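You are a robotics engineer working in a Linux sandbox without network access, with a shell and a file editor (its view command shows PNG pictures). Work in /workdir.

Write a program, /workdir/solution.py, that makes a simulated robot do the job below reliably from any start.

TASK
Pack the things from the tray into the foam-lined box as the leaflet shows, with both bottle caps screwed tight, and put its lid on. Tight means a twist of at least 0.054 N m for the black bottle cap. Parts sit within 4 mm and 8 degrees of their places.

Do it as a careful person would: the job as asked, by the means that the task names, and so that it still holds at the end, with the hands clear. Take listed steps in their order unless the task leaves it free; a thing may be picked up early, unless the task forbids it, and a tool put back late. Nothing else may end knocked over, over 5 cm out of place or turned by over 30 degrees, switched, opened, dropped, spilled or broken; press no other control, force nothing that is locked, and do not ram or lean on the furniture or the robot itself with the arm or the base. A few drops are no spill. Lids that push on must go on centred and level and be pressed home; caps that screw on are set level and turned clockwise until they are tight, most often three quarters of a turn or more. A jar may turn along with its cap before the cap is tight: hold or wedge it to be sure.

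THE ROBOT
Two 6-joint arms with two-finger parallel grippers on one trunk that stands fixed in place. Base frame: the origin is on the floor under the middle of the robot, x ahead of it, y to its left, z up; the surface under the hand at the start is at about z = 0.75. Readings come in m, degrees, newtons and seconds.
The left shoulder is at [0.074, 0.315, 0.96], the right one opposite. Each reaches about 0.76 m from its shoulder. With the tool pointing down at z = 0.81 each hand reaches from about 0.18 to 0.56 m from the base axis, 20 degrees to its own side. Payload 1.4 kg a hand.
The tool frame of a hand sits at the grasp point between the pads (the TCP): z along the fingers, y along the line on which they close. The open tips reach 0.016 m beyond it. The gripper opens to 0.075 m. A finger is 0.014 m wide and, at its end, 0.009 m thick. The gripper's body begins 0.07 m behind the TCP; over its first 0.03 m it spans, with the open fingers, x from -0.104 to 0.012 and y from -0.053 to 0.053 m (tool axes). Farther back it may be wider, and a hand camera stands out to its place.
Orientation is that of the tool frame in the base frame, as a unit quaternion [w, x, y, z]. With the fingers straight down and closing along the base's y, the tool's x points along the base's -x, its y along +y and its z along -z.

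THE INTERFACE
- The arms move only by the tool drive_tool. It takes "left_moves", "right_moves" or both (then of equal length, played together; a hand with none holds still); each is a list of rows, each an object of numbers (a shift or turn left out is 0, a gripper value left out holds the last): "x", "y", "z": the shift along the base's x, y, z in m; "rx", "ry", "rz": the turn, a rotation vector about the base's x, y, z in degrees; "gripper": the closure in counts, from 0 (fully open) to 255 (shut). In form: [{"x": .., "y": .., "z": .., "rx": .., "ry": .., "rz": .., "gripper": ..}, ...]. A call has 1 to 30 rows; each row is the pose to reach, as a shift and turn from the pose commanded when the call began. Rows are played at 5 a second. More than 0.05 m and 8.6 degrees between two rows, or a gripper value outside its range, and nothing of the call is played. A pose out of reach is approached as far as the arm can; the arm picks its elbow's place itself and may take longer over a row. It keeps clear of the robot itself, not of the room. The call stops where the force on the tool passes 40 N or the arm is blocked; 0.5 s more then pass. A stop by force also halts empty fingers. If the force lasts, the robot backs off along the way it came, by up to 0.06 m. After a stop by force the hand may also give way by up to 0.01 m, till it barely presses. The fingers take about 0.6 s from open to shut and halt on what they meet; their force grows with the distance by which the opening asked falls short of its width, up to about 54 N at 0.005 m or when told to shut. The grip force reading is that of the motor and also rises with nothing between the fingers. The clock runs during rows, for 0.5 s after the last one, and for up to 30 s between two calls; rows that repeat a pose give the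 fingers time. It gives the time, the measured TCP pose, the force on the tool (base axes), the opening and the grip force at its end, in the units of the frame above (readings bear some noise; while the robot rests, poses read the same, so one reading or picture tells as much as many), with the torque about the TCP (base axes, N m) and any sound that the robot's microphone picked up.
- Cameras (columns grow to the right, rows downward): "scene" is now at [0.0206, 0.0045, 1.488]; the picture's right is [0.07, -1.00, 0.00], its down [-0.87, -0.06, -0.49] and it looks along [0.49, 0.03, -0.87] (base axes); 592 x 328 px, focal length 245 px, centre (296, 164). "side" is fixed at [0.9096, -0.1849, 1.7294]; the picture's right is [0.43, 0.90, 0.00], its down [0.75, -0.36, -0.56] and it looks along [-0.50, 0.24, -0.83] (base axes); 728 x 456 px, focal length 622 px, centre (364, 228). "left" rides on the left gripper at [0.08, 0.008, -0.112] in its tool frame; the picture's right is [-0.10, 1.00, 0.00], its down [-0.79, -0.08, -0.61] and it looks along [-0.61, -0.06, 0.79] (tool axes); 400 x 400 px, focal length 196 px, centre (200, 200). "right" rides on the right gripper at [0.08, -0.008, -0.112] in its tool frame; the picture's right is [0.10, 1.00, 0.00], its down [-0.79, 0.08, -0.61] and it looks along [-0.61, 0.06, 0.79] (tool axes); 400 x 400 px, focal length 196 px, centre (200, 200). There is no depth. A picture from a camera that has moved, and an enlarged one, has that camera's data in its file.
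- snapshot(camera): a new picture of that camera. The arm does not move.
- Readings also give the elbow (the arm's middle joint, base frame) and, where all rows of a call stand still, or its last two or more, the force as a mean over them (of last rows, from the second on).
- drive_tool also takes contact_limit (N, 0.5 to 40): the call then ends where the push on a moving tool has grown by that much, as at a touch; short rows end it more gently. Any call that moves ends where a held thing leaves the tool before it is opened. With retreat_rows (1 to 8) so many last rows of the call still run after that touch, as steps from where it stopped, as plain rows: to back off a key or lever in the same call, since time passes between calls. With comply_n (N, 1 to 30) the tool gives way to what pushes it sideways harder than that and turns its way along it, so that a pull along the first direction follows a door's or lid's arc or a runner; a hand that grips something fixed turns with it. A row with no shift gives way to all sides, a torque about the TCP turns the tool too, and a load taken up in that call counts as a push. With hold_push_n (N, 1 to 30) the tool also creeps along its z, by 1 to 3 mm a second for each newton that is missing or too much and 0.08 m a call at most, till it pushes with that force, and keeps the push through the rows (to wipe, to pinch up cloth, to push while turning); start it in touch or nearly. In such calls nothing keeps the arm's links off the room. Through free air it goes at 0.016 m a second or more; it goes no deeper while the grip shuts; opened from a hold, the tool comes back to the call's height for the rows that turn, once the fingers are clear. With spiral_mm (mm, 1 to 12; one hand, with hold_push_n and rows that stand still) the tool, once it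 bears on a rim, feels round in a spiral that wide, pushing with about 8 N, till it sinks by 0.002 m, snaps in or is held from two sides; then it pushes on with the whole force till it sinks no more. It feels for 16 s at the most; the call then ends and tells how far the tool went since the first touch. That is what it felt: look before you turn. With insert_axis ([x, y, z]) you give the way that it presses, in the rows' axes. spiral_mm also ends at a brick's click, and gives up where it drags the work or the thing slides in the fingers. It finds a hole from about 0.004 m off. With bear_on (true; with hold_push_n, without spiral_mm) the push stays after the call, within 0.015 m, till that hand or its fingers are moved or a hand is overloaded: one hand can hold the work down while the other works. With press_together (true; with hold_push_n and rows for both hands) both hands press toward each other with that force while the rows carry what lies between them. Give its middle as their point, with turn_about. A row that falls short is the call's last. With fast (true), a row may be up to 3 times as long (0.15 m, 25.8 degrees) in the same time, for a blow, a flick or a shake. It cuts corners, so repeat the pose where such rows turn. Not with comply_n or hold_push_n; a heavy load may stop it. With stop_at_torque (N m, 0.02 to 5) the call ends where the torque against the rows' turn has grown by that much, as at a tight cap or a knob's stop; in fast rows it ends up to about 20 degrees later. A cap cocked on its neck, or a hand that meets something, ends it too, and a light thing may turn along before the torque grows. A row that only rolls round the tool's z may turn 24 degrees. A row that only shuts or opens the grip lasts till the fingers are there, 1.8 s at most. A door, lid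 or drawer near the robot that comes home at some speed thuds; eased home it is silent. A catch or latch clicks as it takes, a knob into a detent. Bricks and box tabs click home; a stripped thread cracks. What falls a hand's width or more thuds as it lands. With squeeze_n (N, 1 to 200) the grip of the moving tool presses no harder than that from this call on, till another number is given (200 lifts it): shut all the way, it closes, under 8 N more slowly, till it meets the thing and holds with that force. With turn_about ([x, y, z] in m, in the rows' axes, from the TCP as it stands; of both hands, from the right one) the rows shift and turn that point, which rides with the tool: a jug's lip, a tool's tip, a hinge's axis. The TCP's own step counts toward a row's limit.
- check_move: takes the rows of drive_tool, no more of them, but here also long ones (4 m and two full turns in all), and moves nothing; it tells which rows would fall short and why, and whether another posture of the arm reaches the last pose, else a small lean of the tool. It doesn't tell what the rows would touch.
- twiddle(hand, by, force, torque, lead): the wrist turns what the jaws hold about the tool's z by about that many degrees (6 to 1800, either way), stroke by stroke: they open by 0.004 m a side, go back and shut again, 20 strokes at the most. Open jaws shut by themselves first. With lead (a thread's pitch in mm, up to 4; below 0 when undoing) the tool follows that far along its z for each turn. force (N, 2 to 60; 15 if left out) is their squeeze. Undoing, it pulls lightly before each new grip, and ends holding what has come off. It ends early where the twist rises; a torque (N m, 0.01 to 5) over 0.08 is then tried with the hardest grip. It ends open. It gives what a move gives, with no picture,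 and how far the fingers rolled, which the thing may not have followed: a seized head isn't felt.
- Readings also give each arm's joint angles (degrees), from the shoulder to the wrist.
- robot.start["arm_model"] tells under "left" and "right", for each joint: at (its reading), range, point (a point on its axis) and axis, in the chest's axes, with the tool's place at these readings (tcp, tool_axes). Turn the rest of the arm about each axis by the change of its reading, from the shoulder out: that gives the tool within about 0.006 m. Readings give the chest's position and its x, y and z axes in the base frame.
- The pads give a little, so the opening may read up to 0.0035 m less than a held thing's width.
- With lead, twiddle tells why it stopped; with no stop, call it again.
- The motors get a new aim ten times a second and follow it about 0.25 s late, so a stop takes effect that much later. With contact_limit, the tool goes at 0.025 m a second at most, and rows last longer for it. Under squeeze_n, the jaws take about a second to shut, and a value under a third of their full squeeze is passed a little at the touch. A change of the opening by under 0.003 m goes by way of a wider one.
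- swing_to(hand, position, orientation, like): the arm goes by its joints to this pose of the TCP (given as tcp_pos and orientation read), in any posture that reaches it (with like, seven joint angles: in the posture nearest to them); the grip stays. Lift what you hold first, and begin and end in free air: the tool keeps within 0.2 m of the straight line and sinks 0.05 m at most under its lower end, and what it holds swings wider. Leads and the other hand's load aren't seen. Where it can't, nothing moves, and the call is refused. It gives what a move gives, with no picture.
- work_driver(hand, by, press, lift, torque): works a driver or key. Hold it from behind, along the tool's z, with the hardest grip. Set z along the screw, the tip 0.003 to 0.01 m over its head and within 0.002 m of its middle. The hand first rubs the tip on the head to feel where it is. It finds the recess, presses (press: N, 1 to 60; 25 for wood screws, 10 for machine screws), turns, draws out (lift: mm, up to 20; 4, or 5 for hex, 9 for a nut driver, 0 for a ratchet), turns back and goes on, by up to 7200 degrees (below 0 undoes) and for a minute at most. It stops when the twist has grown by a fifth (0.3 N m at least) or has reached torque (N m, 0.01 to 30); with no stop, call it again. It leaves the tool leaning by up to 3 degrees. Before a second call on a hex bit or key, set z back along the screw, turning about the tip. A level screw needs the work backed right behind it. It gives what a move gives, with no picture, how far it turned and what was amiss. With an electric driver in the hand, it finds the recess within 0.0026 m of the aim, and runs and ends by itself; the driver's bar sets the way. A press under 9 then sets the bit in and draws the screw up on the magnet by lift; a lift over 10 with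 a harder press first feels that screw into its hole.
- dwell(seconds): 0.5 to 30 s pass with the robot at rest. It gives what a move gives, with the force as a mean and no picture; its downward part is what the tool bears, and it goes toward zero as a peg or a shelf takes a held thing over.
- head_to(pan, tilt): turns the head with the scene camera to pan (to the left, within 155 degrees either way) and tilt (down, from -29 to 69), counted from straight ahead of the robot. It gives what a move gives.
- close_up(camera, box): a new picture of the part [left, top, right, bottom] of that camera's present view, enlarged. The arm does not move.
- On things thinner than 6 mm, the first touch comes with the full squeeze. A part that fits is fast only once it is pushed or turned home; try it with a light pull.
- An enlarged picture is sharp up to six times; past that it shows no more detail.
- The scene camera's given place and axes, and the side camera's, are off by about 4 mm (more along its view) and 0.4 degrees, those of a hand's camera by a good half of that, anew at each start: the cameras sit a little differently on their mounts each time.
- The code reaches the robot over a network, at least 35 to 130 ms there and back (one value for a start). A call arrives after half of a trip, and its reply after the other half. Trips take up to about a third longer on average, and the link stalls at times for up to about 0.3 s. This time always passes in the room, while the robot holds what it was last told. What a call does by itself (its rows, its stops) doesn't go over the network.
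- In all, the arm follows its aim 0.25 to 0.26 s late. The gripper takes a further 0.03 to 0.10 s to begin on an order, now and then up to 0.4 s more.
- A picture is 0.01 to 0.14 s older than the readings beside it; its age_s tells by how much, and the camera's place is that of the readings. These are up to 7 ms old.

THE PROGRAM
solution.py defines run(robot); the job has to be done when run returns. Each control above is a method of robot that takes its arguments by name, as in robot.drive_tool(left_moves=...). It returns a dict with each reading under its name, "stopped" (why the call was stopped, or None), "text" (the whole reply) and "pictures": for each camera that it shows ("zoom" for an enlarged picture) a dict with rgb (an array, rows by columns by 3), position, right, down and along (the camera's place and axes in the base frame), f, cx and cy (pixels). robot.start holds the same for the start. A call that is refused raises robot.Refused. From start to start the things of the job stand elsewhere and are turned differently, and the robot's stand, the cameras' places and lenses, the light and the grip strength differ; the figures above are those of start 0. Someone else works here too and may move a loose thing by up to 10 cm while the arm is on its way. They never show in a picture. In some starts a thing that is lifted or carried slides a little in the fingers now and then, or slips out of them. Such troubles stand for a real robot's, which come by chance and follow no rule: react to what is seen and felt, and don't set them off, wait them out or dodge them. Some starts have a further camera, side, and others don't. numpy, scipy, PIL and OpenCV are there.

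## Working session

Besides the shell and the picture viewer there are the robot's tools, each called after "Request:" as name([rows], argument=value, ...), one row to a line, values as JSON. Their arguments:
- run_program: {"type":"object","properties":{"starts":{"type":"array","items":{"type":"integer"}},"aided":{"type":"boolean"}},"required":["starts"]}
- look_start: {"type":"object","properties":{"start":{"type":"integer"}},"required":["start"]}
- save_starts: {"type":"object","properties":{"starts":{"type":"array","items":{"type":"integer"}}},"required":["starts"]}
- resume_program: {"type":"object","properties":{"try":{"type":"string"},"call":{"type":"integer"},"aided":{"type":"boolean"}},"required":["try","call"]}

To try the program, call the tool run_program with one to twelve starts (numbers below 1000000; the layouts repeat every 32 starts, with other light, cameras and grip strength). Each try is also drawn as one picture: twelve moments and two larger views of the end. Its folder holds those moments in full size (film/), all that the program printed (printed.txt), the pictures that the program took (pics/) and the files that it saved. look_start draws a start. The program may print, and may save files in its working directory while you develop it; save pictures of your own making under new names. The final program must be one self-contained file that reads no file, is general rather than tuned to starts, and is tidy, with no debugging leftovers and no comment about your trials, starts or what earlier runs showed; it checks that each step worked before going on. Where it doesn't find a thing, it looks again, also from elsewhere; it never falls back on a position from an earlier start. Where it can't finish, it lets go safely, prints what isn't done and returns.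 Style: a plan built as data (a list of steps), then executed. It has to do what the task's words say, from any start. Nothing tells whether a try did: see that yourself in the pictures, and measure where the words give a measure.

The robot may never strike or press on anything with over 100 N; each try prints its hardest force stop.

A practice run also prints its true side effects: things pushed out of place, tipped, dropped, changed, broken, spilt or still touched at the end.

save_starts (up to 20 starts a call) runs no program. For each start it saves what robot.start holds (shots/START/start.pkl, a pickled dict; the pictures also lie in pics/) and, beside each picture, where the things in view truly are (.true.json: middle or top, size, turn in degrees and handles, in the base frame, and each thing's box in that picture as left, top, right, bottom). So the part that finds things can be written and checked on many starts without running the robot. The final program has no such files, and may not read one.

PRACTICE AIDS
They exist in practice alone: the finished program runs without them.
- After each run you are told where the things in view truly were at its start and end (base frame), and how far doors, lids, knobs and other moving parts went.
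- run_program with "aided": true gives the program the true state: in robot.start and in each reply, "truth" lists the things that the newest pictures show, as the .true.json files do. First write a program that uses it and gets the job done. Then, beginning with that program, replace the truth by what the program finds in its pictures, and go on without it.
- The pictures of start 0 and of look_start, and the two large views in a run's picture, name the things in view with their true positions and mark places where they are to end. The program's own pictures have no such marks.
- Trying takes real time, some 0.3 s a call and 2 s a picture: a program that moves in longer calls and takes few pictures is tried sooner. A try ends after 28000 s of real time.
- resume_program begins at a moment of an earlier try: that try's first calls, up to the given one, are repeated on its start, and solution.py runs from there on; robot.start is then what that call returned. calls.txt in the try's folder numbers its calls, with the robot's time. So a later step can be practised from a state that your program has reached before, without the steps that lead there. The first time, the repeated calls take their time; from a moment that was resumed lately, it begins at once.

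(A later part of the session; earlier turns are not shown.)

Request:
run_program(starts=[37,69,101,133,94,158,34,45,84,68,56,51])

```text
start 37: the program ran to its end; ended at 338 s after 165 calls; force stops 0; side effects: none; picture: runs/041_start37/film.png
truly, at the start (base frame, m): foam-lined travel box middle [0.493, -0.15, 0.795], turned -95.0 degrees; brown bath oil bottle middle [0.479, 0.133, 0.785], turned -91.0 degrees; teal mouthwash bottle middle [0.549, 0.215, 0.785], turned -5.0 degrees; blue travel battery middle [0.672, 0.233, 0.787], turned -91.0 degrees; blue travel battery middle [0.67, 0.093, 0.787], turned -91.0 degrees; pink soap carton middle [0.601, 0.142, 0.782], turned -84.0 degrees; black travel adaptor middle [0.598, 0.217, 0.785], turned 102.0 degrees; white mat heater middle [0.787, 0.105, 0.786], turned 162.0 degrees; orange cube charger middle [0.434, 0.167, 0.782], turned 87.0 degrees; white cable reel middle [0.6, 0.037, 0.784], turned -19.0 degrees; red cable reel middle [0.498, 0.284, 0.784], turned -123.0 degrees; white shower gel tube middle [0.45, 0.263, 0.792], turned -104.0 degrees; green hand cream tube middle [0.593, 0.08, 0.792], turned -177.0 degrees; yellow plaster carton middle [0.41, 0.121, 0.779], turned -11.0 degrees; purple cotton bud carton middle [0.438, 0.211, 0.79], turned 63.0 degrees; beige thread carton middle [0.537, 0.067, 0.777], turned -157.0 degrees
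truly, at the end (base frame, m): foam-lined travel box middle [0.493, -0.15, 0.795], turned -95.0 degrees; brown bath oil bottle middle [0.479, 0.133, 0.785], turned -91.0 degrees; teal mouthwash bottle middle [0.549, 0.215, 0.785], turned -5.0 degrees; blue travel battery middle [0.672, 0.233, 0.787], turned -91.0 degrees; blue travel battery middle [0.67, 0.093, 0.787], turned -91.0 degrees; pink soap carton middle [0.397, 0.052, 0.782], turned -91.0 degrees; black travel adaptor middle [0.598, 0.217, 0.785], turned 102.0 degrees; white mat heater middle [0.501, -0.118, 0.796], turned 85.0 degrees; orange cube charger middle [0.434, 0.167, 0.782], turned 87.0 degrees; white cable reel middle [0.6, 0.037, 0.784], turned -19.0 degrees; red cable reel middle [0.498, 0.284, 0.784], turned -123.0 degrees; white shower gel tube middle [0.45, 0.263, 0.792], turned -104.0 degrees; green hand cream tube middle [0.593, 0.08, 0.792], turned -177.0 degrees; yellow plaster carton middle [0.41, 0.121, 0.779], turned -11.0 degrees; purple cotton bud carton middle [0.438, 0.211, 0.79], turned 63.0 degrees; beige thread carton middle [0.537, 0.067, 0.777], turned -157.0 degrees
The box is packed and closed.

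start 69: the program ran to its end; ended at 333 s after 165 calls; force stops 0; side effects: none; picture: runs/041_start69/film.png
truly, at the start (base frame, m): foam-lined travel box middle [0.493, -0.15, 0.795], turned -95.0 degrees; brown bath oil bottle middle [0.479, 0.133, 0.785], turned -91.0 degrees; teal mouthwash bottle middle [0.549, 0.215, 0.785], turned -5.0 degrees; blue travel battery middle [0.672, 0.233, 0.787], turned -91.0 degrees; blue travel battery middle [0.67, 0.093, 0.787], turned -91.0 degrees; pink soap carton middle [0.601, 0.142, 0.782], turned -84.0 degrees; black travel adaptor middle [0.598, 0.217, 0.785], turned 102.0 degrees; white mat heater middle [0.787, 0.105, 0.786], turned 162.0 degrees; orange cube charger middle [0.434, 0.167, 0.782], turned 87.0 degrees; white cable reel middle [0.6, 0.037, 0.784], turned -19.0 degrees; red cable reel middle [0.498, 0.284, 0.784], turned -123.0 degrees; white shower gel tube middle [0.45, 0.263, 0.792], turned -104.0 degrees; green hand cream tube middle [0.593, 0.08, 0.792], turned -177.0 degrees; yellow plaster carton middle [0.41, 0.121, 0.779], turned -11.0 degrees; purple cotton bud carton middle [0.438, 0.211, 0.79], turned 63.0 degrees; beige thread carton middle [0.537, 0.067, 0.777], turned -157.0 degrees
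truly, at the end (base frame, m): foam-lined travel box middle [0.493, -0.15, 0.795], turned -95.0 degrees; brown bath oil bottle middle [0.479, 0.133, 0.785], turned -91.0 degrees; teal mouthwash bottle middle [0.549, 0.215, 0.785], turned -5.0 degrees; blue travel battery middle [0.672, 0.233, 0.787], turned -91.0 degrees; blue travel battery middle [0.67, 0.093, 0.787], turned -91.0 degrees; pink soap carton middle [0.398, 0.056, 0.782], turned -91.0 degrees; black travel adaptor middle [0.598, 0.217, 0.785], turned 102.0 degrees; white mat heater middle [0.501, -0.118, 0.796], turned 86.0 degrees; orange cube charger middle [0.434, 0.167, 0.782], turned 87.0 degrees; white cable reel middle [0.6, 0.037, 0.784], turned -19.0 degrees; red cable reel middle [0.498, 0.284, 0.784], turned -123.0 degrees; white shower gel tube middle [0.45, 0.263, 0.792], turned -104.0 degrees; green hand cream tube middle [0.593, 0.08, 0.792], turned -177.0 degrees; yellow plaster carton middle [0.41, 0.121, 0.779], turned -11.0 degrees; purple cotton bud carton middle [0.438, 0.211, 0.79], turned 63.0 degrees; beige thread carton middle [0.537, 0.067, 0.777], turned -157.0 degrees
The box is packed and closed.

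start 101: the program ran to its end; ended at 373 s after 195 calls; force stops 0; side effects: none; picture: runs/041_start101/film.png
truly, at the start (base frame, m): foam-lined travel box middle [0.493, -0.15, 0.795], turned -95.0 degrees; brown bath oil bottle middle [0.479, 0.133, 0.785], turned -91.0 degrees; teal mouthwash bottle middle [0.549, 0.215, 0.785], turned -5.0 degrees; blue travel battery middle [0.672, 0.233, 0.787], turned -91.0 degrees; blue travel battery middle [0.67, 0.093, 0.787], turned -91.0 degrees; pink soap carton middle [0.601, 0.142, 0.782], turned -84.0 degrees; black travel adaptor middle [0.598, 0.217, 0.785], turned 102.0 degrees; white mat heater middle [0.787, 0.105, 0.786], turned 162.0 degrees; orange cube charger middle [0.434, 0.167, 0.782], turned 87.0 degrees; white cable reel middle [0.6, 0.037, 0.784], turned -19.0 degrees; red cable reel middle [0.498, 0.284, 0.784], turned -123.0 degrees; white shower gel tube middle [0.45, 0.263, 0.792], turned -104.0 degrees; green hand cream tube middle [0.593, 0.08, 0.792], turned -177.0 degrees; yellow plaster carton middle [0.41, 0.121, 0.779], turned -11.0 degrees; purple cotton bud carton middle [0.438, 0.211, 0.79], turned 63.0 degrees; beige thread carton middle [0.537, 0.067, 0.777], turned -157.0 degrees
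truly, at the end (base frame, m): foam-lined travel box middle [0.494, -0.151, 0.795], turned -95.0 degrees; brown bath oil bottle middle [0.479, 0.133, 0.785], turned -91.0 degrees; teal mouthwash bottle middle [0.549, 0.215, 0.785], turned -5.0 degrees; blue travel battery middle [0.672, 0.233, 0.787], turned -91.0 degrees; blue travel battery middle [0.67, 0.093, 0.787], turned -91.0 degrees; pink soap carton middle [0.403, 0.053, 0.782], turned -91.0 degrees; black travel adaptor middle [0.598, 0.217, 0.785], turned 102.0 degrees; white mat heater middle [0.502, -0.119, 0.796], turned 86.0 degrees; orange cube charger middle [0.434, 0.167, 0.782], turned 87.0 degrees; white cable reel middle [0.6, 0.037, 0.784], turned -19.0 degrees; red cable reel middle [0.498, 0.284, 0.784], turned -123.0 degrees; white shower gel tube middle [0.45, 0.263, 0.792], turned -104.0 degrees; green hand cream tube middle [0.593, 0.08, 0.792], turned -177.0 degrees; yellow plaster carton middle [0.41, 0.121, 0.779], turned -11.0 degrees; purple cotton bud carton middle [0.438, 0.211, 0.79], turned 63.0 degrees; beige thread carton middle [0.537, 0.067, 0.777], turned -157.0 degrees
The box is packed and closed.

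start 133: the program ran to its end; ended at 344 s after 177 calls; force stops 0; side effects: none; picture: runs/041_start133/film.png
truly, at the start (base frame, m): foam-lined travel box middle [0.493, -0.15, 0.795], turned -95.0 degrees; brown bath oil bottle middle [0.479, 0.133, 0.785], turned -91.0 degrees; teal mouthwash bottle middle [0.549, 0.215, 0.785], turned -5.0 degrees; blue travel battery middle [0.672, 0.233, 0.787], turned -91.0 degrees; blue travel battery middle [0.67, 0.093, 0.787], turned -91.0 degrees; pink soap carton middle [0.601, 0.142, 0.782], turned -84.0 degrees; black travel adaptor middle [0.598, 0.217, 0.785], turned 102.0 degrees; white mat heater middle [0.787, 0.105, 0.786], turned 162.0 degrees; orange cube charger middle [0.434, 0.167, 0.782], turned 87.0 degrees; white cable reel middle [0.6, 0.037, 0.784], turned -19.0 degrees; red cable reel middle [0.498, 0.284, 0.784], turned -123.0 degrees; white shower gel tube middle [0.45, 0.263, 0.792], turned -104.0 degrees; green hand cream tube middle [0.593, 0.08, 0.792], turned -177.0 degrees; yellow plaster carton middle [0.41, 0.121, 0.779], turned -11.0 degrees; purple cotton bud carton middle [0.438, 0.211, 0.79], turned 63.0 degrees; beige thread carton middle [0.537, 0.067, 0.777], turned -157.0 degrees
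truly, at the end (base frame, m): foam-lined travel box middle [0.493, -0.15, 0.795], turned -95.0 degrees; brown bath oil bottle middle [0.479, 0.133, 0.785], turned -91.0 degrees; teal mouthwash bottle middle [0.549, 0.215, 0.785], turned -5.0 degrees; blue travel battery middle [0.672, 0.233, 0.787], turned -91.0 degrees; blue travel battery middle [0.67, 0.093, 0.787], turned -91.0 degrees; pink soap carton middle [0.401, 0.054, 0.782], turned -91.0 degrees; black travel adaptor middle [0.598, 0.217, 0.785], turned 102.0 degrees; white mat heater middle [0.502, -0.119, 0.796], turned 85.0 degrees; orange cube charger middle [0.434, 0.167, 0.782], turned 87.0 degrees; white cable reel middle [0.6, 0.037, 0.784], turned -19.0 degrees; red cable reel middle [0.498, 0.284, 0.784], turned -123.0 degrees; white shower gel tube middle [0.45, 0.263, 0.792], turned -104.0 degrees; green hand cream tube middle [0.593, 0.08, 0.792], turned -177.0 degrees; yellow plaster carton middle [0.41, 0.121, 0.779], turned -11.0 degrees; purple cotton bud carton middle [0.438, 0.211, 0.79], turned 63.0 degrees; beige thread carton middle [0.537, 0.067, 0.777], turned -157.0 degrees
The box is packed and closed.

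start 94: the program ran to its end; ended at 1550 s after 468 calls; force stops 0; side effects: none; picture: runs/041_start94/film.png
truly, at the start (base frame, m): foam-lined travel box middle [0.458, -0.047, 0.795], turned -92.0 degrees; brown bath oil bottle middle [0.525, 0.238, 0.785], turned -177.0 degrees; teal mouthwash bottle middle [0.614, 0.205, 0.785], turned 126.0 degrees; blue travel battery middle [0.673, 0.335, 0.787], turned -90.0 degrees; blue travel battery middle [0.759, 0.284, 0.783], turned 123.0 degrees; pink soap carton middle [0.535, 0.35, 0.782], turned -133.0 degrees; black travel adaptor middle [0.609, 0.36, 0.785], turned -90.0 degrees; white mat heater middle [0.609, 0.265, 0.79], turned -90.0 degrees; orange cube charger middle [0.475, 0.393, 0.782], turned -99.0 degrees; white cable reel middle [0.77, 0.17, 0.78], turned -1.0 degrees; red cable reel middle [0.399, 0.4, 0.784], turned 5.0 degrees; white shower gel tube middle [0.462, 0.186, 0.792], turned -64.0 degrees; green hand cream tube middle [0.396, 0.289, 0.792], turned -59.0 degrees; yellow plaster carton middle [0.4, 0.219, 0.779], turned -84.0 degrees; purple cotton bud carton middle [0.523, 0.148, 0.79], turned 117.0 degrees; beige thread carton middle [0.449, 0.321, 0.777], turned 82.0 degrees
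truly, at the end (base frame, m): foam-lined travel box middle [0.458, -0.047, 0.795], turned -92.0 degrees; brown bath oil bottle middle [0.537, 0.239, 0.785], turned -176.0 degrees; teal mouthwash bottle middle [0.625, 0.207, 0.785], turned 127.0 degrees; blue travel battery middle [0.69, 0.347, 0.788], turned -63.0 degrees; blue travel battery middle [0.763, 0.284, 0.783], turned 117.0 degrees; pink soap carton middle [0.546, 0.351, 0.782], turned -132.0 degrees; black travel adaptor middle [0.615, 0.361, 0.785], turned -87.0 degrees; white mat heater middle [0.619, 0.267, 0.79], turned -90.0 degrees; orange cube charger middle [0.484, 0.392, 0.782], turned -98.0 degrees; white cable reel middle [0.77, 0.17, 0.78], turned -1.0 degrees; red cable reel middle [0.411, 0.399, 0.784], turned 4.0 degrees; white shower gel tube middle [0.477, 0.186, 0.792], turned -63.0 degrees; green hand cream tube middle [0.408, 0.287, 0.792], turned -57.0 degrees; yellow plaster carton middle [0.413, 0.218, 0.779], turned -82.0 degrees; purple cotton bud carton middle [0.537, 0.149, 0.79], turned 118.0 degrees; beige thread carton middle [0.459, 0.32, 0.777], turned 84.0 degrees
Trouble in "test": the battery has slipped out of the fingers
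Trouble in "test": not found: battery
Trouble in "test": not found: battery
Trouble in "test": not found: battery
Trouble in "test": not found: battery
Not done: test

start 158: the program ran to its end; ended at 394 s after 170 calls; force stops 0; side effects: none; picture: runs/041_start158/film.png
truly, at the start (base frame, m): foam-lined travel box middle [0.458, -0.047, 0.795], turned -92.0 degrees; brown bath oil bottle middle [0.525, 0.238, 0.785], turned -177.0 degrees; teal mouthwash bottle middle [0.614, 0.205, 0.785], turned 126.0 degrees; blue travel battery middle [0.673, 0.335, 0.787], turned -90.0 degrees; blue travel battery middle [0.759, 0.284, 0.783], turned 123.0 degrees; pink soap carton middle [0.535, 0.35, 0.782], turned -133.0 degrees; black travel adaptor middle [0.609, 0.36, 0.785], turned -90.0 degrees; white mat heater middle [0.609, 0.265, 0.79], turned -90.0 degrees; orange cube charger middle [0.475, 0.393, 0.782], turned -99.0 degrees; white cable reel middle [0.77, 0.17, 0.78], turned -1.0 degrees; red cable reel middle [0.399, 0.4, 0.784], turned 5.0 degrees; white shower gel tube middle [0.462, 0.186, 0.792], turned -64.0 degrees; green hand cream tube middle [0.396, 0.289, 0.792], turned -59.0 degrees; yellow plaster carton middle [0.4, 0.219, 0.779], turned -84.0 degrees; purple cotton bud carton middle [0.523, 0.148, 0.79], turned 117.0 degrees; beige thread carton middle [0.449, 0.321, 0.777], turned 82.0 degrees
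truly, at the end (base frame, m): foam-lined travel box middle [0.458, -0.047, 0.795], turned -92.0 degrees; brown bath oil bottle middle [0.526, 0.238, 0.785], turned -177.0 degrees; teal mouthwash bottle middle [0.615, 0.205, 0.785], turned 126.0 degrees; blue travel battery middle [0.522, 0.029, 0.793], turned 88.0 degrees; blue travel battery middle [0.759, 0.284, 0.783], turned 122.0 degrees; pink soap carton middle [0.536, 0.35, 0.782], turned -133.0 degrees; black travel adaptor middle [0.61, 0.36, 0.785], turned -90.0 degrees; white mat heater middle [0.61, 0.265, 0.79], turned -90.0 degrees; orange cube charger middle [0.476, 0.393, 0.782], turned -99.0 degrees; white cable reel middle [0.77, 0.17, 0.78], turned -1.0 degrees; red cable reel middle [0.401, 0.4, 0.784], turned 4.0 degrees; white shower gel tube middle [0.463, 0.186, 0.792], turned -64.0 degrees; green hand cream tube middle [0.397, 0.289, 0.792], turned -59.0 degrees; yellow plaster carton middle [0.401, 0.219, 0.779], turned -84.0 degrees; purple cotton bud carton middle [0.524, 0.148, 0.79], turned 117.0 degrees; beige thread carton middle [0.45, 0.321, 0.777], turned 82.0 degrees
Trouble in "test": the battery has slipped out of the fingers
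The box is packed and closed.

start 34: the program ran to its end; ended at 867 s after 320 calls; force stops 0; side effects: none; picture: runs/041_start34/film.png
truly, at the start (base frame, m): foam-lined travel box middle [0.477, -0.111, 0.795], turned -89.0 degrees; brown bath oil bottle middle [0.528, 0.228, 0.785], turned -78.0 degrees; teal mouthwash bottle middle [0.41, 0.132, 0.785], turned -36.0 degrees; blue travel battery middle [0.673, 0.285, 0.787], turned -90.0 degrees; blue travel battery middle [0.658, 0.123, 0.787], turned -108.0 degrees; pink soap carton middle [0.41, 0.346, 0.782], turned 169.0 degrees; black travel adaptor middle [0.609, 0.31, 0.785], turned -90.0 degrees; white mat heater middle [0.766, 0.169, 0.786], turned -51.0 degrees; orange cube charger middle [0.553, 0.153, 0.782], turned 10.0 degrees; white cable reel middle [0.609, 0.12, 0.784], turned -90.0 degrees; red cable reel middle [0.563, 0.341, 0.784], turned 0.0 degrees; white shower gel tube middle [0.539, 0.297, 0.792], turned 16.0 degrees; green hand cream tube middle [0.599, 0.234, 0.792], turned 66.0 degrees; yellow plaster carton middle [0.488, 0.174, 0.779], turned -121.0 degrees; purple cotton bud carton middle [0.545, 0.115, 0.79], turned -90.0 degrees; beige thread carton middle [0.481, 0.248, 0.777], turned -90.0 degrees
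truly, at the end (base frame, m): foam-lined travel box middle [0.477, -0.111, 0.795], turned -89.0 degrees; brown bath oil bottle middle [0.531, 0.226, 0.785], turned -78.0 degrees; teal mouthwash bottle middle [0.413, 0.13, 0.785], turned -36.0 degrees; blue travel battery middle [0.676, 0.283, 0.787], turned -90.0 degrees; blue travel battery middle [0.536, -0.032, 0.793], turned 91.0 degrees; pink soap carton middle [0.413, 0.344, 0.782], turned 169.0 degrees; black travel adaptor middle [0.612, 0.308, 0.785], turned -90.0 degrees; white mat heater middle [0.766, 0.169, 0.786], turned -51.0 degrees; orange cube charger middle [0.556, 0.151, 0.782], turned 10.0 degrees; white cable reel middle [0.586, 0.141, 0.784], turned -115.0 degrees; red cable reel middle [0.566, 0.339, 0.784], turned 0.0 degrees; white shower gel tube middle [0.542, 0.295, 0.792], turned 16.0 degrees; green hand cream tube middle [0.602, 0.232, 0.792], turned 66.0 degrees; yellow plaster carton middle [0.491, 0.172, 0.779], turned -121.0 degrees; purple cotton bud carton middle [0.548, 0.113, 0.79], turned -90.0 degrees; beige thread carton middle [0.484, 0.246, 0.777], turned -90.0 degrees
Trouble in "find the parts": not found: white tube
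Trouble in "test": the battery has slipped out of the fingers
The box is packed and closed.

start 45: the program ran to its end; ended at 956 s after 393 calls; force stops 0; side effects: none; picture: runs/041_start45/film.png
truly, at the start (base frame, m): foam-lined travel box middle [0.389, -0.054, 0.795], turned -95.0 degrees; brown bath oil bottle middle [0.375, 0.249, 0.785], turned 157.0 degrees; teal mouthwash bottle middle [0.32, 0.302, 0.785], turned -92.0 degrees; blue travel battery middle [0.577, 0.328, 0.787], turned -92.0 degrees; blue travel battery middle [0.663, 0.155, 0.783], turned -88.0 degrees; pink soap carton middle [0.417, 0.297, 0.782], turned -92.0 degrees; black travel adaptor middle [0.514, 0.356, 0.785], turned -92.0 degrees; white mat heater middle [0.51, 0.261, 0.79], turned -92.0 degrees; orange cube charger middle [0.528, 0.155, 0.782], turned -108.0 degrees; white cable reel middle [0.664, 0.267, 0.78], turned 57.0 degrees; red cable reel middle [0.333, 0.253, 0.784], turned -93.0 degrees; white shower gel tube middle [0.555, 0.203, 0.792], turned -139.0 degrees; green hand cream tube middle [0.369, 0.367, 0.792], turned 156.0 degrees; yellow plaster carton middle [0.403, 0.163, 0.779], turned -12.0 degrees; purple cotton bud carton middle [0.455, 0.186, 0.79], turned -43.0 degrees; beige thread carton middle [0.333, 0.151, 0.777], turned 87.0 degrees
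truly, at the end (base frame, m): foam-lined travel box middle [0.389, -0.054, 0.795], turned -95.0 degrees; brown bath oil bottle middle [0.375, 0.249, 0.785], turned 157.0 degrees; teal mouthwash bottle middle [0.32, 0.302, 0.785], turned -92.0 degrees; blue travel battery middle [0.577, 0.328, 0.787], turned -92.0 degrees; blue travel battery middle [0.723, 0.19, 0.761], turned -61.0 degrees; pink soap carton middle [0.417, 0.297, 0.782], turned -92.0 degrees; black travel adaptor middle [0.514, 0.356, 0.785], turned -92.0 degrees; white mat heater middle [0.51, 0.261, 0.79], turned -92.0 degrees; orange cube charger middle [0.328, 0.192, 0.782], turned -92.0 degrees; white cable reel middle [0.664, 0.267, 0.78], turned 57.0 degrees; red cable reel middle [0.333, 0.253, 0.784], turned -93.0 degrees; white shower gel tube middle [0.437, 0.389, 0.792], turned 178.0 degrees; green hand cream tube middle [0.369, 0.367, 0.792], turned 156.0 degrees; yellow plaster carton middle [0.403, 0.163, 0.779], turned -12.0 degrees; purple cotton bud carton middle [0.429, 0.216, 0.79], turned -17.0 degrees; beige thread carton middle [0.333, 0.151, 0.777], turned 87.0 degrees
Trouble in "test": the battery has slipped out of the fingers
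Trouble in "test": no way was found to pack the left battery
Trouble in "test": no way was found to pack the left battery
Trouble in "test": no way was found to pack the left battery
Trouble in "test": no way was found to pack the left battery
Not done: test

start 84: the program ran to its end; ended at 998 s after 400 calls; force stops 0; side effects: none; picture: runs/041_start84/film.png
truly, at the start (base frame, m): foam-lined travel box middle [0.46, -0.008, 0.795], turned -91.0 degrees; brown bath oil bottle middle [0.418, 0.256, 0.785], turned 82.0 degrees; teal mouthwash bottle middle [0.486, 0.437, 0.785], turned 78.0 degrees; blue travel battery middle [0.673, 0.385, 0.787], turned -90.0 degrees; blue travel battery middle [0.673, 0.245, 0.787], turned -90.0 degrees; pink soap carton middle [0.495, 0.363, 0.782], turned 179.0 degrees; black travel adaptor middle [0.6, 0.545, 0.781], turned 105.0 degrees; white mat heater middle [0.766, 0.304, 0.786], turned -64.0 degrees; orange cube charger middle [0.394, 0.441, 0.782], turned 8.0 degrees; white cable reel middle [0.753, 0.175, 0.78], turned -75.0 degrees; red cable reel middle [0.548, 0.364, 0.784], turned -161.0 degrees; white shower gel tube middle [0.494, 0.23, 0.792], turned -1.0 degrees; green hand cream tube middle [0.391, 0.3, 0.792], turned 34.0 degrees; yellow plaster carton middle [0.468, 0.325, 0.779], turned 20.0 degrees; purple cotton bud carton middle [0.542, 0.196, 0.79], turned -26.0 degrees; beige thread carton middle [0.454, 0.2, 0.777], turned 92.0 degrees
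truly, at the end (base frame, m): foam-lined travel box middle [0.46, -0.008, 0.795], turned -91.0 degrees; brown bath oil bottle middle [0.42, 0.255, 0.785], turned 82.0 degrees; teal mouthwash bottle middle [0.487, 0.436, 0.785], turned 78.0 degrees; blue travel battery middle [0.674, 0.385, 0.787], turned -90.0 degrees; blue travel battery middle [0.749, 0.263, 0.768], turned -78.0 degrees; pink soap carton middle [0.496, 0.362, 0.782], turned 179.0 degrees; black travel adaptor middle [0.6, 0.545, 0.781], turned 105.0 degrees; white mat heater middle [0.433, 0.389, 0.79], turned -134.0 degrees; orange cube charger middle [0.396, 0.44, 0.782], turned 8.0 degrees; white cable reel middle [0.753, 0.175, 0.78], turned -75.0 degrees; red cable reel middle [0.549, 0.364, 0.784], turned -161.0 degrees; white shower gel tube middle [0.608, 0.329, 0.792], turned 32.0 degrees; green hand cream tube middle [0.392, 0.299, 0.792], turned 34.0 degrees; yellow plaster carton middle [0.47, 0.324, 0.779], turned 20.0 degrees; purple cotton bud carton middle [0.534, 0.305, 0.79], turned -75.0 degrees; beige thread carton middle [0.456, 0.199, 0.777], turned 92.0 degrees
Trouble in "test": the battery has slipped out of the fingers
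Trouble in "test": no way was found to pack the left battery
Trouble in "test": no way was found to pack the left battery
Trouble in "test": no way was found to pack the left battery
Trouble in "test": no way was found to pack the left battery
Not done: test

start 68: the program ran to its end; ended at 451 s after 192 calls; force stops 0; side effects: none; picture: runs/041_start68/film.png
truly, at the start (base frame, m): foam-lined travel box middle [0.404, -0.108, 0.795], turned -89.0 degrees; brown bath oil bottle middle [0.404, 0.183, 0.785], turned 94.0 degrees; teal mouthwash bottle middle [0.367, 0.248, 0.785], turned -90.0 degrees; blue travel battery middle [0.623, 0.285, 0.787], turned -90.0 degrees; blue travel battery middle [0.704, 0.18, 0.783], turned -76.0 degrees; pink soap carton middle [0.491, 0.099, 0.782], turned 149.0 degrees; black travel adaptor middle [0.545, 0.289, 0.785], turned -121.0 degrees; white mat heater middle [0.609, 0.185, 0.79], turned 105.0 degrees; orange cube charger middle [0.453, 0.145, 0.782], turned 1.0 degrees; white cable reel middle [0.559, 0.12, 0.784], turned -90.0 degrees; red cable reel middle [0.386, 0.094, 0.784], turned 61.0 degrees; white shower gel tube middle [0.434, 0.097, 0.792], turned 52.0 degrees; green hand cream tube middle [0.444, 0.299, 0.792], turned 124.0 degrees; yellow plaster carton middle [0.367, 0.182, 0.779], turned -90.0 degrees; purple cotton bud carton middle [0.544, 0.211, 0.79], turned -145.0 degrees; beige thread carton middle [0.431, 0.248, 0.777], turned -90.0 degrees
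truly, at the end (base frame, m): foam-lined travel box middle [0.404, -0.108, 0.795], turned -89.0 degrees; brown bath oil bottle middle [0.404, 0.183, 0.785], turned 94.0 degrees; teal mouthwash bottle middle [0.367, 0.248, 0.785], turned -90.0 degrees; blue travel battery middle [0.623, 0.285, 0.787], turned -90.0 degrees; blue travel battery middle [0.464, -0.029, 0.793], turned -89.0 degrees; pink soap carton middle [0.491, 0.099, 0.782], turned 149.0 degrees; black travel adaptor middle [0.545, 0.289, 0.785], turned -121.0 degrees; white mat heater middle [0.609, 0.185, 0.79], turned 105.0 degrees; orange cube charger middle [0.453, 0.145, 0.782], turned 1.0 degrees; white cable reel middle [0.559, 0.12, 0.784], turned -90.0 degrees; red cable reel middle [0.386, 0.094, 0.784], turned 61.0 degrees; white shower gel tube middle [0.434, 0.097, 0.792], turned 52.0 degrees; green hand cream tube middle [0.444, 0.299, 0.792], turned 124.0 degrees; yellow plaster carton middle [0.367, 0.182, 0.779], turned -90.0 degrees; purple cotton bud carton middle [0.544, 0.211, 0.79], turned -145.0 degrees; beige thread carton middle [0.431, 0.248, 0.777], turned -90.0 degrees
Trouble in "test": the battery has slipped out of the fingers
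The box is packed and closed.

start 56: the program ran to its end; ended at 1408 s after 597 calls; force stops 0; side effects: none; picture: runs/041_start56/film.png
truly, at the start (base frame, m): foam-lined travel box middle [0.452, 0.04, 0.795], turned -91.0 degrees; brown bath oil bottle middle [0.409, 0.328, 0.785], turned 55.0 degrees; teal mouthwash bottle middle [0.537, 0.241, 0.785], turned 60.0 degrees; blue travel battery middle [0.623, 0.435, 0.787], turned -90.0 degrees; blue travel battery middle [0.707, 0.288, 0.783], turned -97.0 degrees; pink soap carton middle [0.495, 0.395, 0.782], turned -90.0 degrees; black travel adaptor middle [0.559, 0.46, 0.785], turned -90.0 degrees; white mat heater middle [0.559, 0.365, 0.79], turned -90.0 degrees; orange cube charger middle [0.539, 0.303, 0.782], turned -95.0 degrees; white cable reel middle [0.622, 0.345, 0.784], turned -20.0 degrees; red cable reel middle [0.48, 0.337, 0.784], turned -138.0 degrees; white shower gel tube middle [0.431, 0.265, 0.792], turned -90.0 degrees; green hand cream tube middle [0.431, 0.465, 0.792], turned -90.0 degrees; yellow plaster carton middle [0.367, 0.332, 0.779], turned -90.0 degrees; purple cotton bud carton middle [0.628, 0.261, 0.79], turned 138.0 degrees; beige thread carton middle [0.402, 0.394, 0.777], turned -40.0 degrees
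truly, at the end (base frame, m): foam-lined travel box middle [0.452, 0.04, 0.795], turned -91.0 degrees; brown bath oil bottle middle [0.409, 0.328, 0.785], turned 55.0 degrees; teal mouthwash bottle middle [0.349, 0.489, 0.785], turned 89.0 degrees; blue travel battery middle [0.623, 0.435, 0.787], turned -90.0 degrees; blue travel battery middle [0.715, 0.29, 0.761], turned -77.0 degrees; pink soap carton middle [0.495, 0.395, 0.782], turned -90.0 degrees; black travel adaptor middle [0.559, 0.46, 0.785], turned -90.0 degrees; white mat heater middle [0.552, 0.389, 0.79], turned -180.0 degrees; orange cube charger middle [0.41, -0.171, 0.806], turned -138.0 degrees; white cable reel middle [0.48, 0.279, 0.784], turned -90.0 degrees; red cable reel middle [0.48, 0.337, 0.784], turned -138.0 degrees; white shower gel tube middle [0.431, 0.265, 0.792], turned -90.0 degrees; green hand cream tube middle [0.431, 0.465, 0.792], turned -90.0 degrees; yellow plaster carton middle [0.367, 0.332, 0.779], turned -90.0 degrees; purple cotton bud carton middle [0.496, 0.454, 0.79], turned 165.0 degrees; beige thread carton middle [0.402, 0.394, 0.777], turned -40.0 degrees
Trouble in "test": the battery has slipped out of the fingers
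Trouble in "test": no way was found to pack the left battery
Trouble in "test": no way was found to pack the left battery
Trouble in "test": no way was found to pack the left battery
Trouble in "test": no way was found to pack the left battery
Not done: test

start 51: the program ran to its end; ended at 1443 s after 438 calls; force stops 0; side effects: kit pack1 on the floor; picture: runs/041_start51/film.png
truly, at the start (base frame, m): foam-lined travel box middle [0.417, -0.065, 0.795], turned -81.0 degrees; brown bath oil bottle middle [0.443, 0.144, 0.785], turned 58.0 degrees; teal mouthwash bottle middle [0.385, 0.325, 0.785], turned 43.0 degrees; blue travel battery middle [0.695, 0.329, 0.783], turned -85.0 degrees; blue travel battery middle [0.569, 0.153, 0.787], turned 152.0 degrees; pink soap carton middle [0.479, 0.303, 0.782], turned 47.0 degrees; black travel adaptor middle [0.606, 0.469, 0.781], turned -16.0 degrees; white mat heater middle [0.553, 0.278, 0.79], turned 102.0 degrees; orange cube charger middle [0.495, 0.23, 0.782], turned -90.0 degrees; white cable reel middle [0.712, 0.241, 0.78], turned 106.0 degrees; red cable reel middle [0.437, 0.238, 0.784], turned 19.0 degrees; white shower gel tube middle [0.561, 0.218, 0.792], turned 87.0 degrees; green hand cream tube middle [0.431, 0.365, 0.792], turned -90.0 degrees; yellow plaster carton middle [0.372, 0.388, 0.779], turned -119.0 degrees; purple cotton bud carton middle [0.49, 0.132, 0.79], turned 85.0 degrees; beige thread carton middle [0.431, 0.298, 0.777], turned -90.0 degrees
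truly, at the end (base frame, m): foam-lined travel box middle [0.417, -0.065, 0.795], turned -81.0 degrees; brown bath oil bottle middle [0.443, 0.144, 0.785], turned 58.0 degrees; teal mouthwash bottle middle [0.385, 0.325, 0.785], turned 43.0 degrees; blue travel battery middle [0.769, 0.408, 0.011], turned -110.0 degrees; blue travel battery middle [0.569, 0.153, 0.787], turned 152.0 degrees; pink soap carton middle [0.479, 0.303, 0.782], turned 47.0 degrees; black travel adaptor middle [0.606, 0.469, 0.781], turned -16.0 degrees; white mat heater middle [0.553, 0.278, 0.79], turned 102.0 degrees; orange cube charger middle [0.495, 0.23, 0.782], turned -90.0 degrees; white cable reel middle [0.712, 0.241, 0.78], turned 106.0 degrees; red cable reel middle [0.437, 0.238, 0.784], turned 19.0 degrees; white shower gel tube middle [0.561, 0.218, 0.792], turned 87.0 degrees; green hand cream tube middle [0.431, 0.365, 0.792], turned -90.0 degrees; yellow plaster carton middle [0.372, 0.388, 0.779], turned -119.0 degrees; purple cotton bud carton middle [0.49, 0.132, 0.79], turned 85.0 degrees; beige thread carton middle [0.431, 0.298, 0.777], turned -90.0 degrees
Trouble in "test": the battery has slipped out of the fingers
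Trouble in "test": not found: battery
Trouble in "test": not found: battery
Trouble in "test": not found: battery
Trouble in "test": not found: battery
Not done: test
```

```bash
cd /workdir; for s in 37 69 101 133; do echo == $s; grep -A14 "heater heater left" runs/041_start$s/log.txt | grep -v "around\|box " | cut -c1-170 | head -12; done
```

```text
== 37
[112 246s 89c] heater heater left askew cost 19.0 slant 67 tilt 0 [25.728 -0.    56.252] [-0. -1.  0.]
[116 255s 89c]  sight 0.76 87 [0.4 -1.4 -0.9 | -0.1 0.0 0.4]
[120 258s 89c]  sight 0.69 94 [0.3 0.8 0.1 | -0.1 0.0 1.2]
[121 259s 89c]  down [-0.2 0.6 0.5 | 0.2 -0.4 -0.1] [0.5 0.4 0.5]
[122 259s 89c]  last sight 0.51 78 [0.0 -0.4 0.1 | 0.1 -0.0 0.0]
[123 260s 89c]  grip 0.0257 0.027000000000000007 [0.2 -0.2 0.3 | 0.0 0.3 -0.0] [-1.9  0.3  0.7]
[127 264s 90c]  hold 0.81 0.81 95 [-0.0 0.0 -0.0 | 0.0 0.0 0.0] [-0.5 0.1 0.0 | 0.1 0.4 0.1] 1
[127 264s 90c]  opening 0.0257
[127 264s 105c]  replanned False 12.229867885789362
[130 289s 105c]  hold 0.77 0.77 94 [0.0 -0.4 -0.1 | -0.2 -0.0 0.0] [0.9 -0.3 -0.3 | -0.1 -0.8 0.3] 1
[135 295s 106c]  set down [-0.4 0.2 0.3 | 0.4 0.1 0.1] [-1.2 -0.1  2.6]
[139 299s 106c]  sight 0.8 96 [0.4 1.0 0.2 | -0.0 -0.0 -2.5]
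== 69
[108 242s 100c] heater heater left askew cost 19.1 slant 67 tilt -0 [25.728 -0.    56.252] [-0. -1.  0.]
[110 250s 100c]  sight 0.73 91 [0.5 -0.4 -1.2 | -0.1 -0.0 0.8]
[118 255s 100c]  sight 0.69 89 [0.0 -0.4 0.2 | -0.1 0.0 1.6]
[119 257s 100c]  down [-2.4 -0.8 -1.3 | 0.0 -0.2 0.0] [ 4.3  0.  -1.2]
[123 259s 100c]  last sight 0.63 58 [0.0 -1.3 0.0 | 0.2 0.0 0.2]
[124 260s 100c]  grip 0.0256 0.027000000000000007 [-0.0 0.0 0.0 | 0.0 0.1 -0.0] [-0.7  0.4  0.5]
[127 263s 101c]  hold 0.8 0.89 76 [0.1 0.0 0.0 | 0.0 -0.0 -0.1] [-3.7 -0.2 0.8 | -0.2 1.5 -0.2] 1
[127 263s 101c]  opening 0.0256
[127 263s 114c]  replanned False 9.130709116151818
[130 286s 115c]  hold 0.73 0.76 77 [0.2 -0.1 0.3 | -0.3 -0.1 -0.2] [-2.8 -0.5 1.0 | 0.1 -0.1 0.4] 1
[135 292s 115c]  set down [-0.3 -0.8 0.4 | -0.2 0.2 -0.1] [-1.2  0.1  0.6]
[139 296s 115c]  sight 0.81 105 [-0.8 -1.4 -0.6 | 0.1 -0.1 1.7]
== 101
[113 247s 90c] heater heater left askew cost 21.4 slant 67 tilt 0 [25.728 -0.    56.252] [-0. -1.  0.]
[115 254s 91c]  sight 0.76 99 [2.2 0.1 0.5 | -0.1 0.0 0.9]
[119 257s 91c]  sight 0.68 57 [0.0 -0.7 -0.2 | 0.1 0.0 1.5]
[120 258s 91c]  down [-0.2 -0.7 0.9 | -0.1 0.1 0.0] [-1.7 -1.   0.7]
[121 258s 91c]  last sight 0.38 3 [0.0 0.1 0.0 | -0.0 -0.0 0.0]
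[122 259s 91c]  grip 0.0258 0.027000000000000007 [0.6 -0.1 0.4 | 0.1 -0.3 0.0] [0.8 0.4 0.6]
[125 263s 91c]  hold 0.78 0.78 94 [-0.3 0.1 0.0 | 0.1 0.2 -0.0] [0.7 -0.1 -0.5 | -0.2 -2.0 0.1] 1
[125 263s 91c]  opening 0.0258
[125 263s 106c]  replanned False 9.203364824210304
[128 286s 106c]  hold 0.69 0.72 94 [-0.1 -0.3 -0.2 | -0.0 0.1 -0.2] [-4.1 -0.2 -0.7 | -0.3 1.0 0.0] 1
[128 286s 108c]  hold 0.69 0.71 94 [-0.1 -0.3 -0.2 | -0.0 0.1 -0.2] [-8.8 0.2 2.0 | 0.6 11.0 0.1] 21
[133 295s 108c]  set down [0.3 -0.5 0.7 | -0.2 -0.0 -0.3] [-1.8 -0.2  1.2]
== 133
[112 245s 85c] heater heater left askew cost 18.7 slant 67 tilt 0 [25.728 -0.    56.252] [-0. -1.  0.]
[115 253s 85c]  sight 0.75 93 [3.8 1.4 -1.9 | -0.0 -0.0 -0.5]
[119 255s 85c]  sight 0.62 64 [-0.0 -1.1 0.4 | -0.1 -0.0 1.1]
[120 257s 85c]  down [-1.0 -1.1 -1.0 | 0.2 0.2 -0.0] [-5.2  1.6  0.2]
[127 262s 85c]  last sight 0.59 58 [0.0 -0.2 -0.0 | 0.1 0.0 0.1]
[128 263s 85c]  grip 0.0255 0.027000000000000007 [-0.6 0.0 0.2 | 0.0 0.0 -0.0] [-0.8  0.3  0.8]
[131 266s 86c]  hold 0.75 0.8 94 [-0.3 0.2 0.1 | 0.2 0.1 -0.4] [-1.3 0.3 0.6 | 0.1 -0.7 -0.2] 1
[131 266s 86c]  opening 0.0255
[131 266s 99c]  replanned False 9.04644917452779
[134 289s 100c]  hold 0.65 0.72 92 [-0.1 0.1 0.5 | 0.2 0.0 -0.0] [-8.2 0.1 2.6 | 0.4 9.3 0.1] 1
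[139 296s 100c]  set down [-1.5 -1.6 3.7 | -0.1 0.4 -0.1] [-1.3  0.2  2.3]
[143 300s 100c]  sight 0.74 115 [4.4 -0.9 -0.7 | 0.1 -0.0 -1.2]
```

```bash
cd /workdir; for s in 45 84 56 34 94; do echo == $s; sed -n '/DROP/,$p' runs/041_start$s/log.txt | grep "DROP\|seek\|confirm\|push\| from \| to \|TROUBLE\|awkward\|cost\|gone" | cut -c1-190 | head -28; done
```

```text
== 45
[93 222s 53c] DROP battery 0.05
[98 229s 53c] TROUBLE test Lost('the battery has slipped out of the fingers') check_hold:2103<look_at_hold:2127<pick:2096<picking:97<pack:1990
[140 335s 73c] seek battery True 0.73 [0.668 0.162 0.75 ] 1.0
[140 335s 80c] seek battery False 1.08 [0.657 0.161 0.761] 0.0
[147 370s 81c] confirm battery [(0.94, 327), (0.9, 442), (0.95, 327)] [0.656 0.161 0.761]
[147 370s 82c] awkward battery
[147 370s 89c] white tube None left rest cost 4.1 slant 15 tilt -0 [-1.553  0.    43.796] [0. 1. 0.]
[174 406s 103c] charger None left rest cost 5.6 slant 15 tilt -0 [-3.365  0.    38.557] [0. 1. 0.]
[200 448s 111c] cotton buds None left rest cost 4.1 slant 0 tilt 0 [ 0.  0. 66.] [ 0. -1.  0.]
[222 481s 119c] push battery left 5.6 [0.633 0.128 0.774] [ 0.734 -0.221 -0.643] [ 0.059  0.005 -0.   ]
[228 496s 119c]  from [0.5 -1.0 0.2 | -0.1 0.1 -0.0] [-0.8 -0.1  1.1]
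[229 499s 119c]  to [1.0 -3.8 -1.1 | 0.7 0.3 -0.3] [-1.9  0.9  0.6]
[258 561s 136c] seek battery True 0.69 [0.702 0.164 0.751] 1.0
[258 561s 151c] seek battery False 1.08 [0.692 0.158 0.763] 0.0
[265 606s 152c] confirm battery [(0.87, 442), (0.88, 442), (0.92, 327)] [0.693 0.158 0.762]
[265 606s 160c] TROUBLE test Trouble('no way was found to pack the left battery') choose:1924<pack:1983<test:110<attempt:2468
[308 721s 175c] TROUBLE test Trouble('no way was found to pack the left battery') choose:1924<pack:1983<test:110<attempt:2468
[351 834s 191c] TROUBLE test Trouble('no way was found to pack the left battery') choose:1924<pack:1983<test:110<attempt:2468
[392 943s 207c] TROUBLE test Trouble('no way was found to pack the left battery') choose:1924<pack:1983<test:110<attempt:2468
== 84
[96 232s 65c] DROP battery 0.052
[101 239s 65c] TROUBLE test Lost('the battery has slipped out of the fingers') check_hold:2103<look_at_hold:2127<pick:2096<picking:97<pack:1990
[144 351s 89c] seek battery True 0.69 [0.68  0.262 0.754] 1.0
[144 351s 103c] seek battery False 0.88 [0.673 0.258 0.767] 0.1
[151 395s 104c] confirm battery [(0.85, 327), (0.79, 442), (0.86, 327)] [0.673 0.258 0.767]
[151 395s 105c] awkward battery
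[151 395s 113c] heater None left rest cost 7.8 slant 60 tilt -0 [ 0.    16.758 51.5  ] [1. 0. 0.]
[178 438s 122c] cotton buds None left rest cost 4.2 slant 15 tilt 0 [ 1.553  0.    61.796] [ 0. -1.  0.]
[202 474s 132c] white tube None left rest cost 4.6 slant 30 tilt -0 [-3.     0.    43.196] [0. 1. 0.]
[225 510s 139c] push battery left 4.3 [0.65  0.22  0.781] [ 0.701 -0.095 -0.707] [0.058 0.013 0.   ]
[232 525s 139c]  from [0.8 -0.1 0.6 | 0.2 0.1 -0.1] [-0.7  0.5 -0.1]
[233 529s 139c]  to [2.9 -0.0 -0.7 | -0.3 0.8 0.2] [-3.9 -0.1  0.5]
[262 592s 155c] seek battery True 0.67 [0.728 0.267 0.754] 1.0
[262 592s 169c] seek battery False 0.92 [0.717 0.264 0.768] -0.1
[269 636s 170c] confirm battery [(0.77, 311), (0.72, 419), (0.74, 309)] [0.717 0.266 0.769]
[269 636s 176c] TROUBLE test Trouble('no way was found to pack the left battery') choose:1924<pack:1983<test:110<attempt:2468
[314 752s 192c] TROUBLE test Trouble('no way was found to pack the left battery') choose:1924<pack:1983<test:110<attempt:2468
[357 871s 208c] TROUBLE test Trouble('no way was found to pack the left battery') choose:1924<pack:1983<test:110<attempt:2468
[399 984s 226c] TROUBLE test Trouble('no way was found to pack the left battery') choose:1924<pack:1983<test:110<attempt:2468
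== 56
[94 228s 55c] DROP battery 0.036
[99 235s 55c] TROUBLE test Lost('the battery has slipped out of the fingers') check_hold:2103<look_at_hold:2127<pick:2096<picking:97<pack:1990
[144 344s 77c] seek battery True 0.59 [0.677 0.276 0.751] 1.0
[144 344s 89c] seek battery False 0.85 [0.724 0.284 0.762] 0.1
[151 385s 90c] confirm battery [(0.61, 257), (0.64, 415), (0.66, 294)] [0.724 0.283 0.762]
[151 385s 92c] awkward battery
[151 385s 100c] cotton buds None left rest cost 5.0 slant 45 tilt 0 [ 7.071  0.    63.071] [ 0. -1.  0.]
[174 424s 112c] white reel None left askew cost 6.5 slant 25 tilt 20 [ 2.517  2.793 48.173] [-0.    -0.94   0.342]
[204 468s 123c] heater None left rest cost 4.7 slant 15 tilt -0 [-2.588  0.    46.659] [0. 1. 0.]
[232 511s 135c] charger None left rest cost 5.5 slant 30 tilt 0 [ 0.     3.    29.196] [1. 0. 0.]
[256 549s 144c] push battery left 3.4 [0.737 0.321 0.781] [ 0.766  0.023 -0.643] [-0.059 -0.005  0.   ]
[263 572s 145c]  from [-3.0 0.7 0.6 | -0.2 -0.6 -0.0] [0.8 1.2 0. ]
[264 575s 145c]  to [-14.4 -0.1 0.4 | 0.3 -2.6 0.1] [3.9 0.6 0.8]
[293 638s 160c] seek battery True 0.61 [0.668 0.273 0.755] 1.0
[293 638s 171c] seek battery False 0.92 [0.718 0.282 0.765] 0.1
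[300 678s 172c] confirm battery [(0.57, 324), (0.59, 434), (0.54, 320)] [0.719 0.284 0.764]
[320 726s 184c] teal bottle None left rest cost 4.1 slant 0 tilt 0 [ 0.  0. 42.] [0. 1. 0.]
[350 774s 195c] push battery left 5.1 [0.613 0.231 0.785] [ 0.569 -0.071 -0.819] [ 0.058  0.01  -0.   ]
[356 792s 196c]  from [-0.0 0.2 -0.6 | -0.0 0.1 -0.0] [ 0.2 -0.1  0.8]
[357 796s 196c]  to [1.5 1.0 0.9 | -0.2 0.4 0.1] [-1.4 -1.1 -1.1]
[386 855s 212c] seek battery True 0.61 [0.693 0.277 0.748] 1.0
[386 855s 248c] seek battery False 0.99 [0.746 0.291 0.762] -0.0
[393 900s 249c] confirm battery [(0.92, 310), (0.85, 442), (0.93, 327)] [0.746 0.291 0.76 ]
[413 946s 257c] TROUBLE test Trouble('no way was found to pack the left battery') choose:1924<pack:1983<test:110<attempt:2468
[474 1094s 272c] TROUBLE test Trouble('no way was found to pack the left battery') choose:1924<pack:1983<test:110<attempt:2468
[534 1245s 289c] TROUBLE test Trouble('no way was found to pack the left battery') choose:1924<pack:1983<test:110<attempt:2468
[596 1399s 304c] TROUBLE test Trouble('no way was found to pack the left battery') choose:1924<pack:1983<test:110<attempt:2468
== 34
[235 692s 250c] DROP battery 0.047
[240 698s 250c] TROUBLE test Lost('the battery has slipped out of the fingers') check_hold:2103<look_at_hold:2127<pick:2096<picking:97<pack:1990
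[289 814s 258c] gone white reel 0.3140593849187089 1024
[289 814s 264c] seek battery True 1.02 [0.665 0.117 0.754] 1.0
[289 814s 265c] seek white reel True 0.96 [0.597 0.143 0.754] 1.0
[289 814s 267c] battery left battery left askew cost 8.6 slant 36 tilt -20 [-2.907  1.392 54.296] [ 0.     0.94  -0.342]
== 94
[93 226s 60c] DROP battery 0.04
[98 232s 60c] TROUBLE test Lost('the battery has slipped out of the fingers') check_hold:2103<look_at_hold:2127<pick:2096<picking:97<pack:1990
[141 342s 69c] gone teal bottle 0.3801272782684388 778
[141 342s 69c] gone red reel 0.4190454298229351 997
[141 342s 69c] gone cotton buds 0.24707876309187832 570
[141 342s 69c] gone soap 0.2777906139136973 401
[141 342s 69c] gone charger 0.40307204446937195 719
[141 342s 69c] gone green tube 0.37944346194304596 502
[141 342s 69c] gone plasters 0.33913114619519974 422
[141 342s 69c] gone thread 0.27157764870596884 540
[141 342s 70c] gone brown bottle 0.406256994196891 808
[141 342s 70c] gone heater 0.3607586567257067 941
[141 342s 70c] gone white tube 0.21093334552769297 360
[141 342s 70c] gone cap 0.24720156121547598 226
[141 342s 70c] gone cap 0.25420208606231276 181
[141 342s 81c] seek battery True 0.63 [0.694 0.353 0.753] 1.0
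[141 342s 82c] seek teal bottle True 0.91 [0.624 0.21  0.754] 1.0
[141 342s 83c] seek red reel True 0.95 [0.408 0.401 0.753] 1.0
[141 342s 84c] seek cotton buds True 1.0 [0.536 0.151 0.754] 1.0
[141 342s 86c] seek soap True 1.05 [0.545 0.354 0.753] 1.0
[141 342s 87c] seek charger True 1.03 [0.482 0.396 0.754] 1.0
[141 342s 88c] seek green tube True 1.03 [0.405 0.289 0.754] 1.0
[141 342s 89c] seek plasters True 1.07 [0.412 0.22  0.754] 1.0
[141 342s 89c] seek thread True 1.02 [0.457 0.323 0.753] 1.0
[141 342s 91c] seek brown bottle True 0.86 [0.536 0.241 0.754] 1.0
[141 342s 92c] seek heater True 0.92 [0.618 0.269 0.754] 1.0
[141 342s 93c] seek white tube True 0.89 [0.476 0.188 0.754] 1.0
[141 342s 94c] seek cap True 0.87 [0.576 0.135 0.754] 1.0
```

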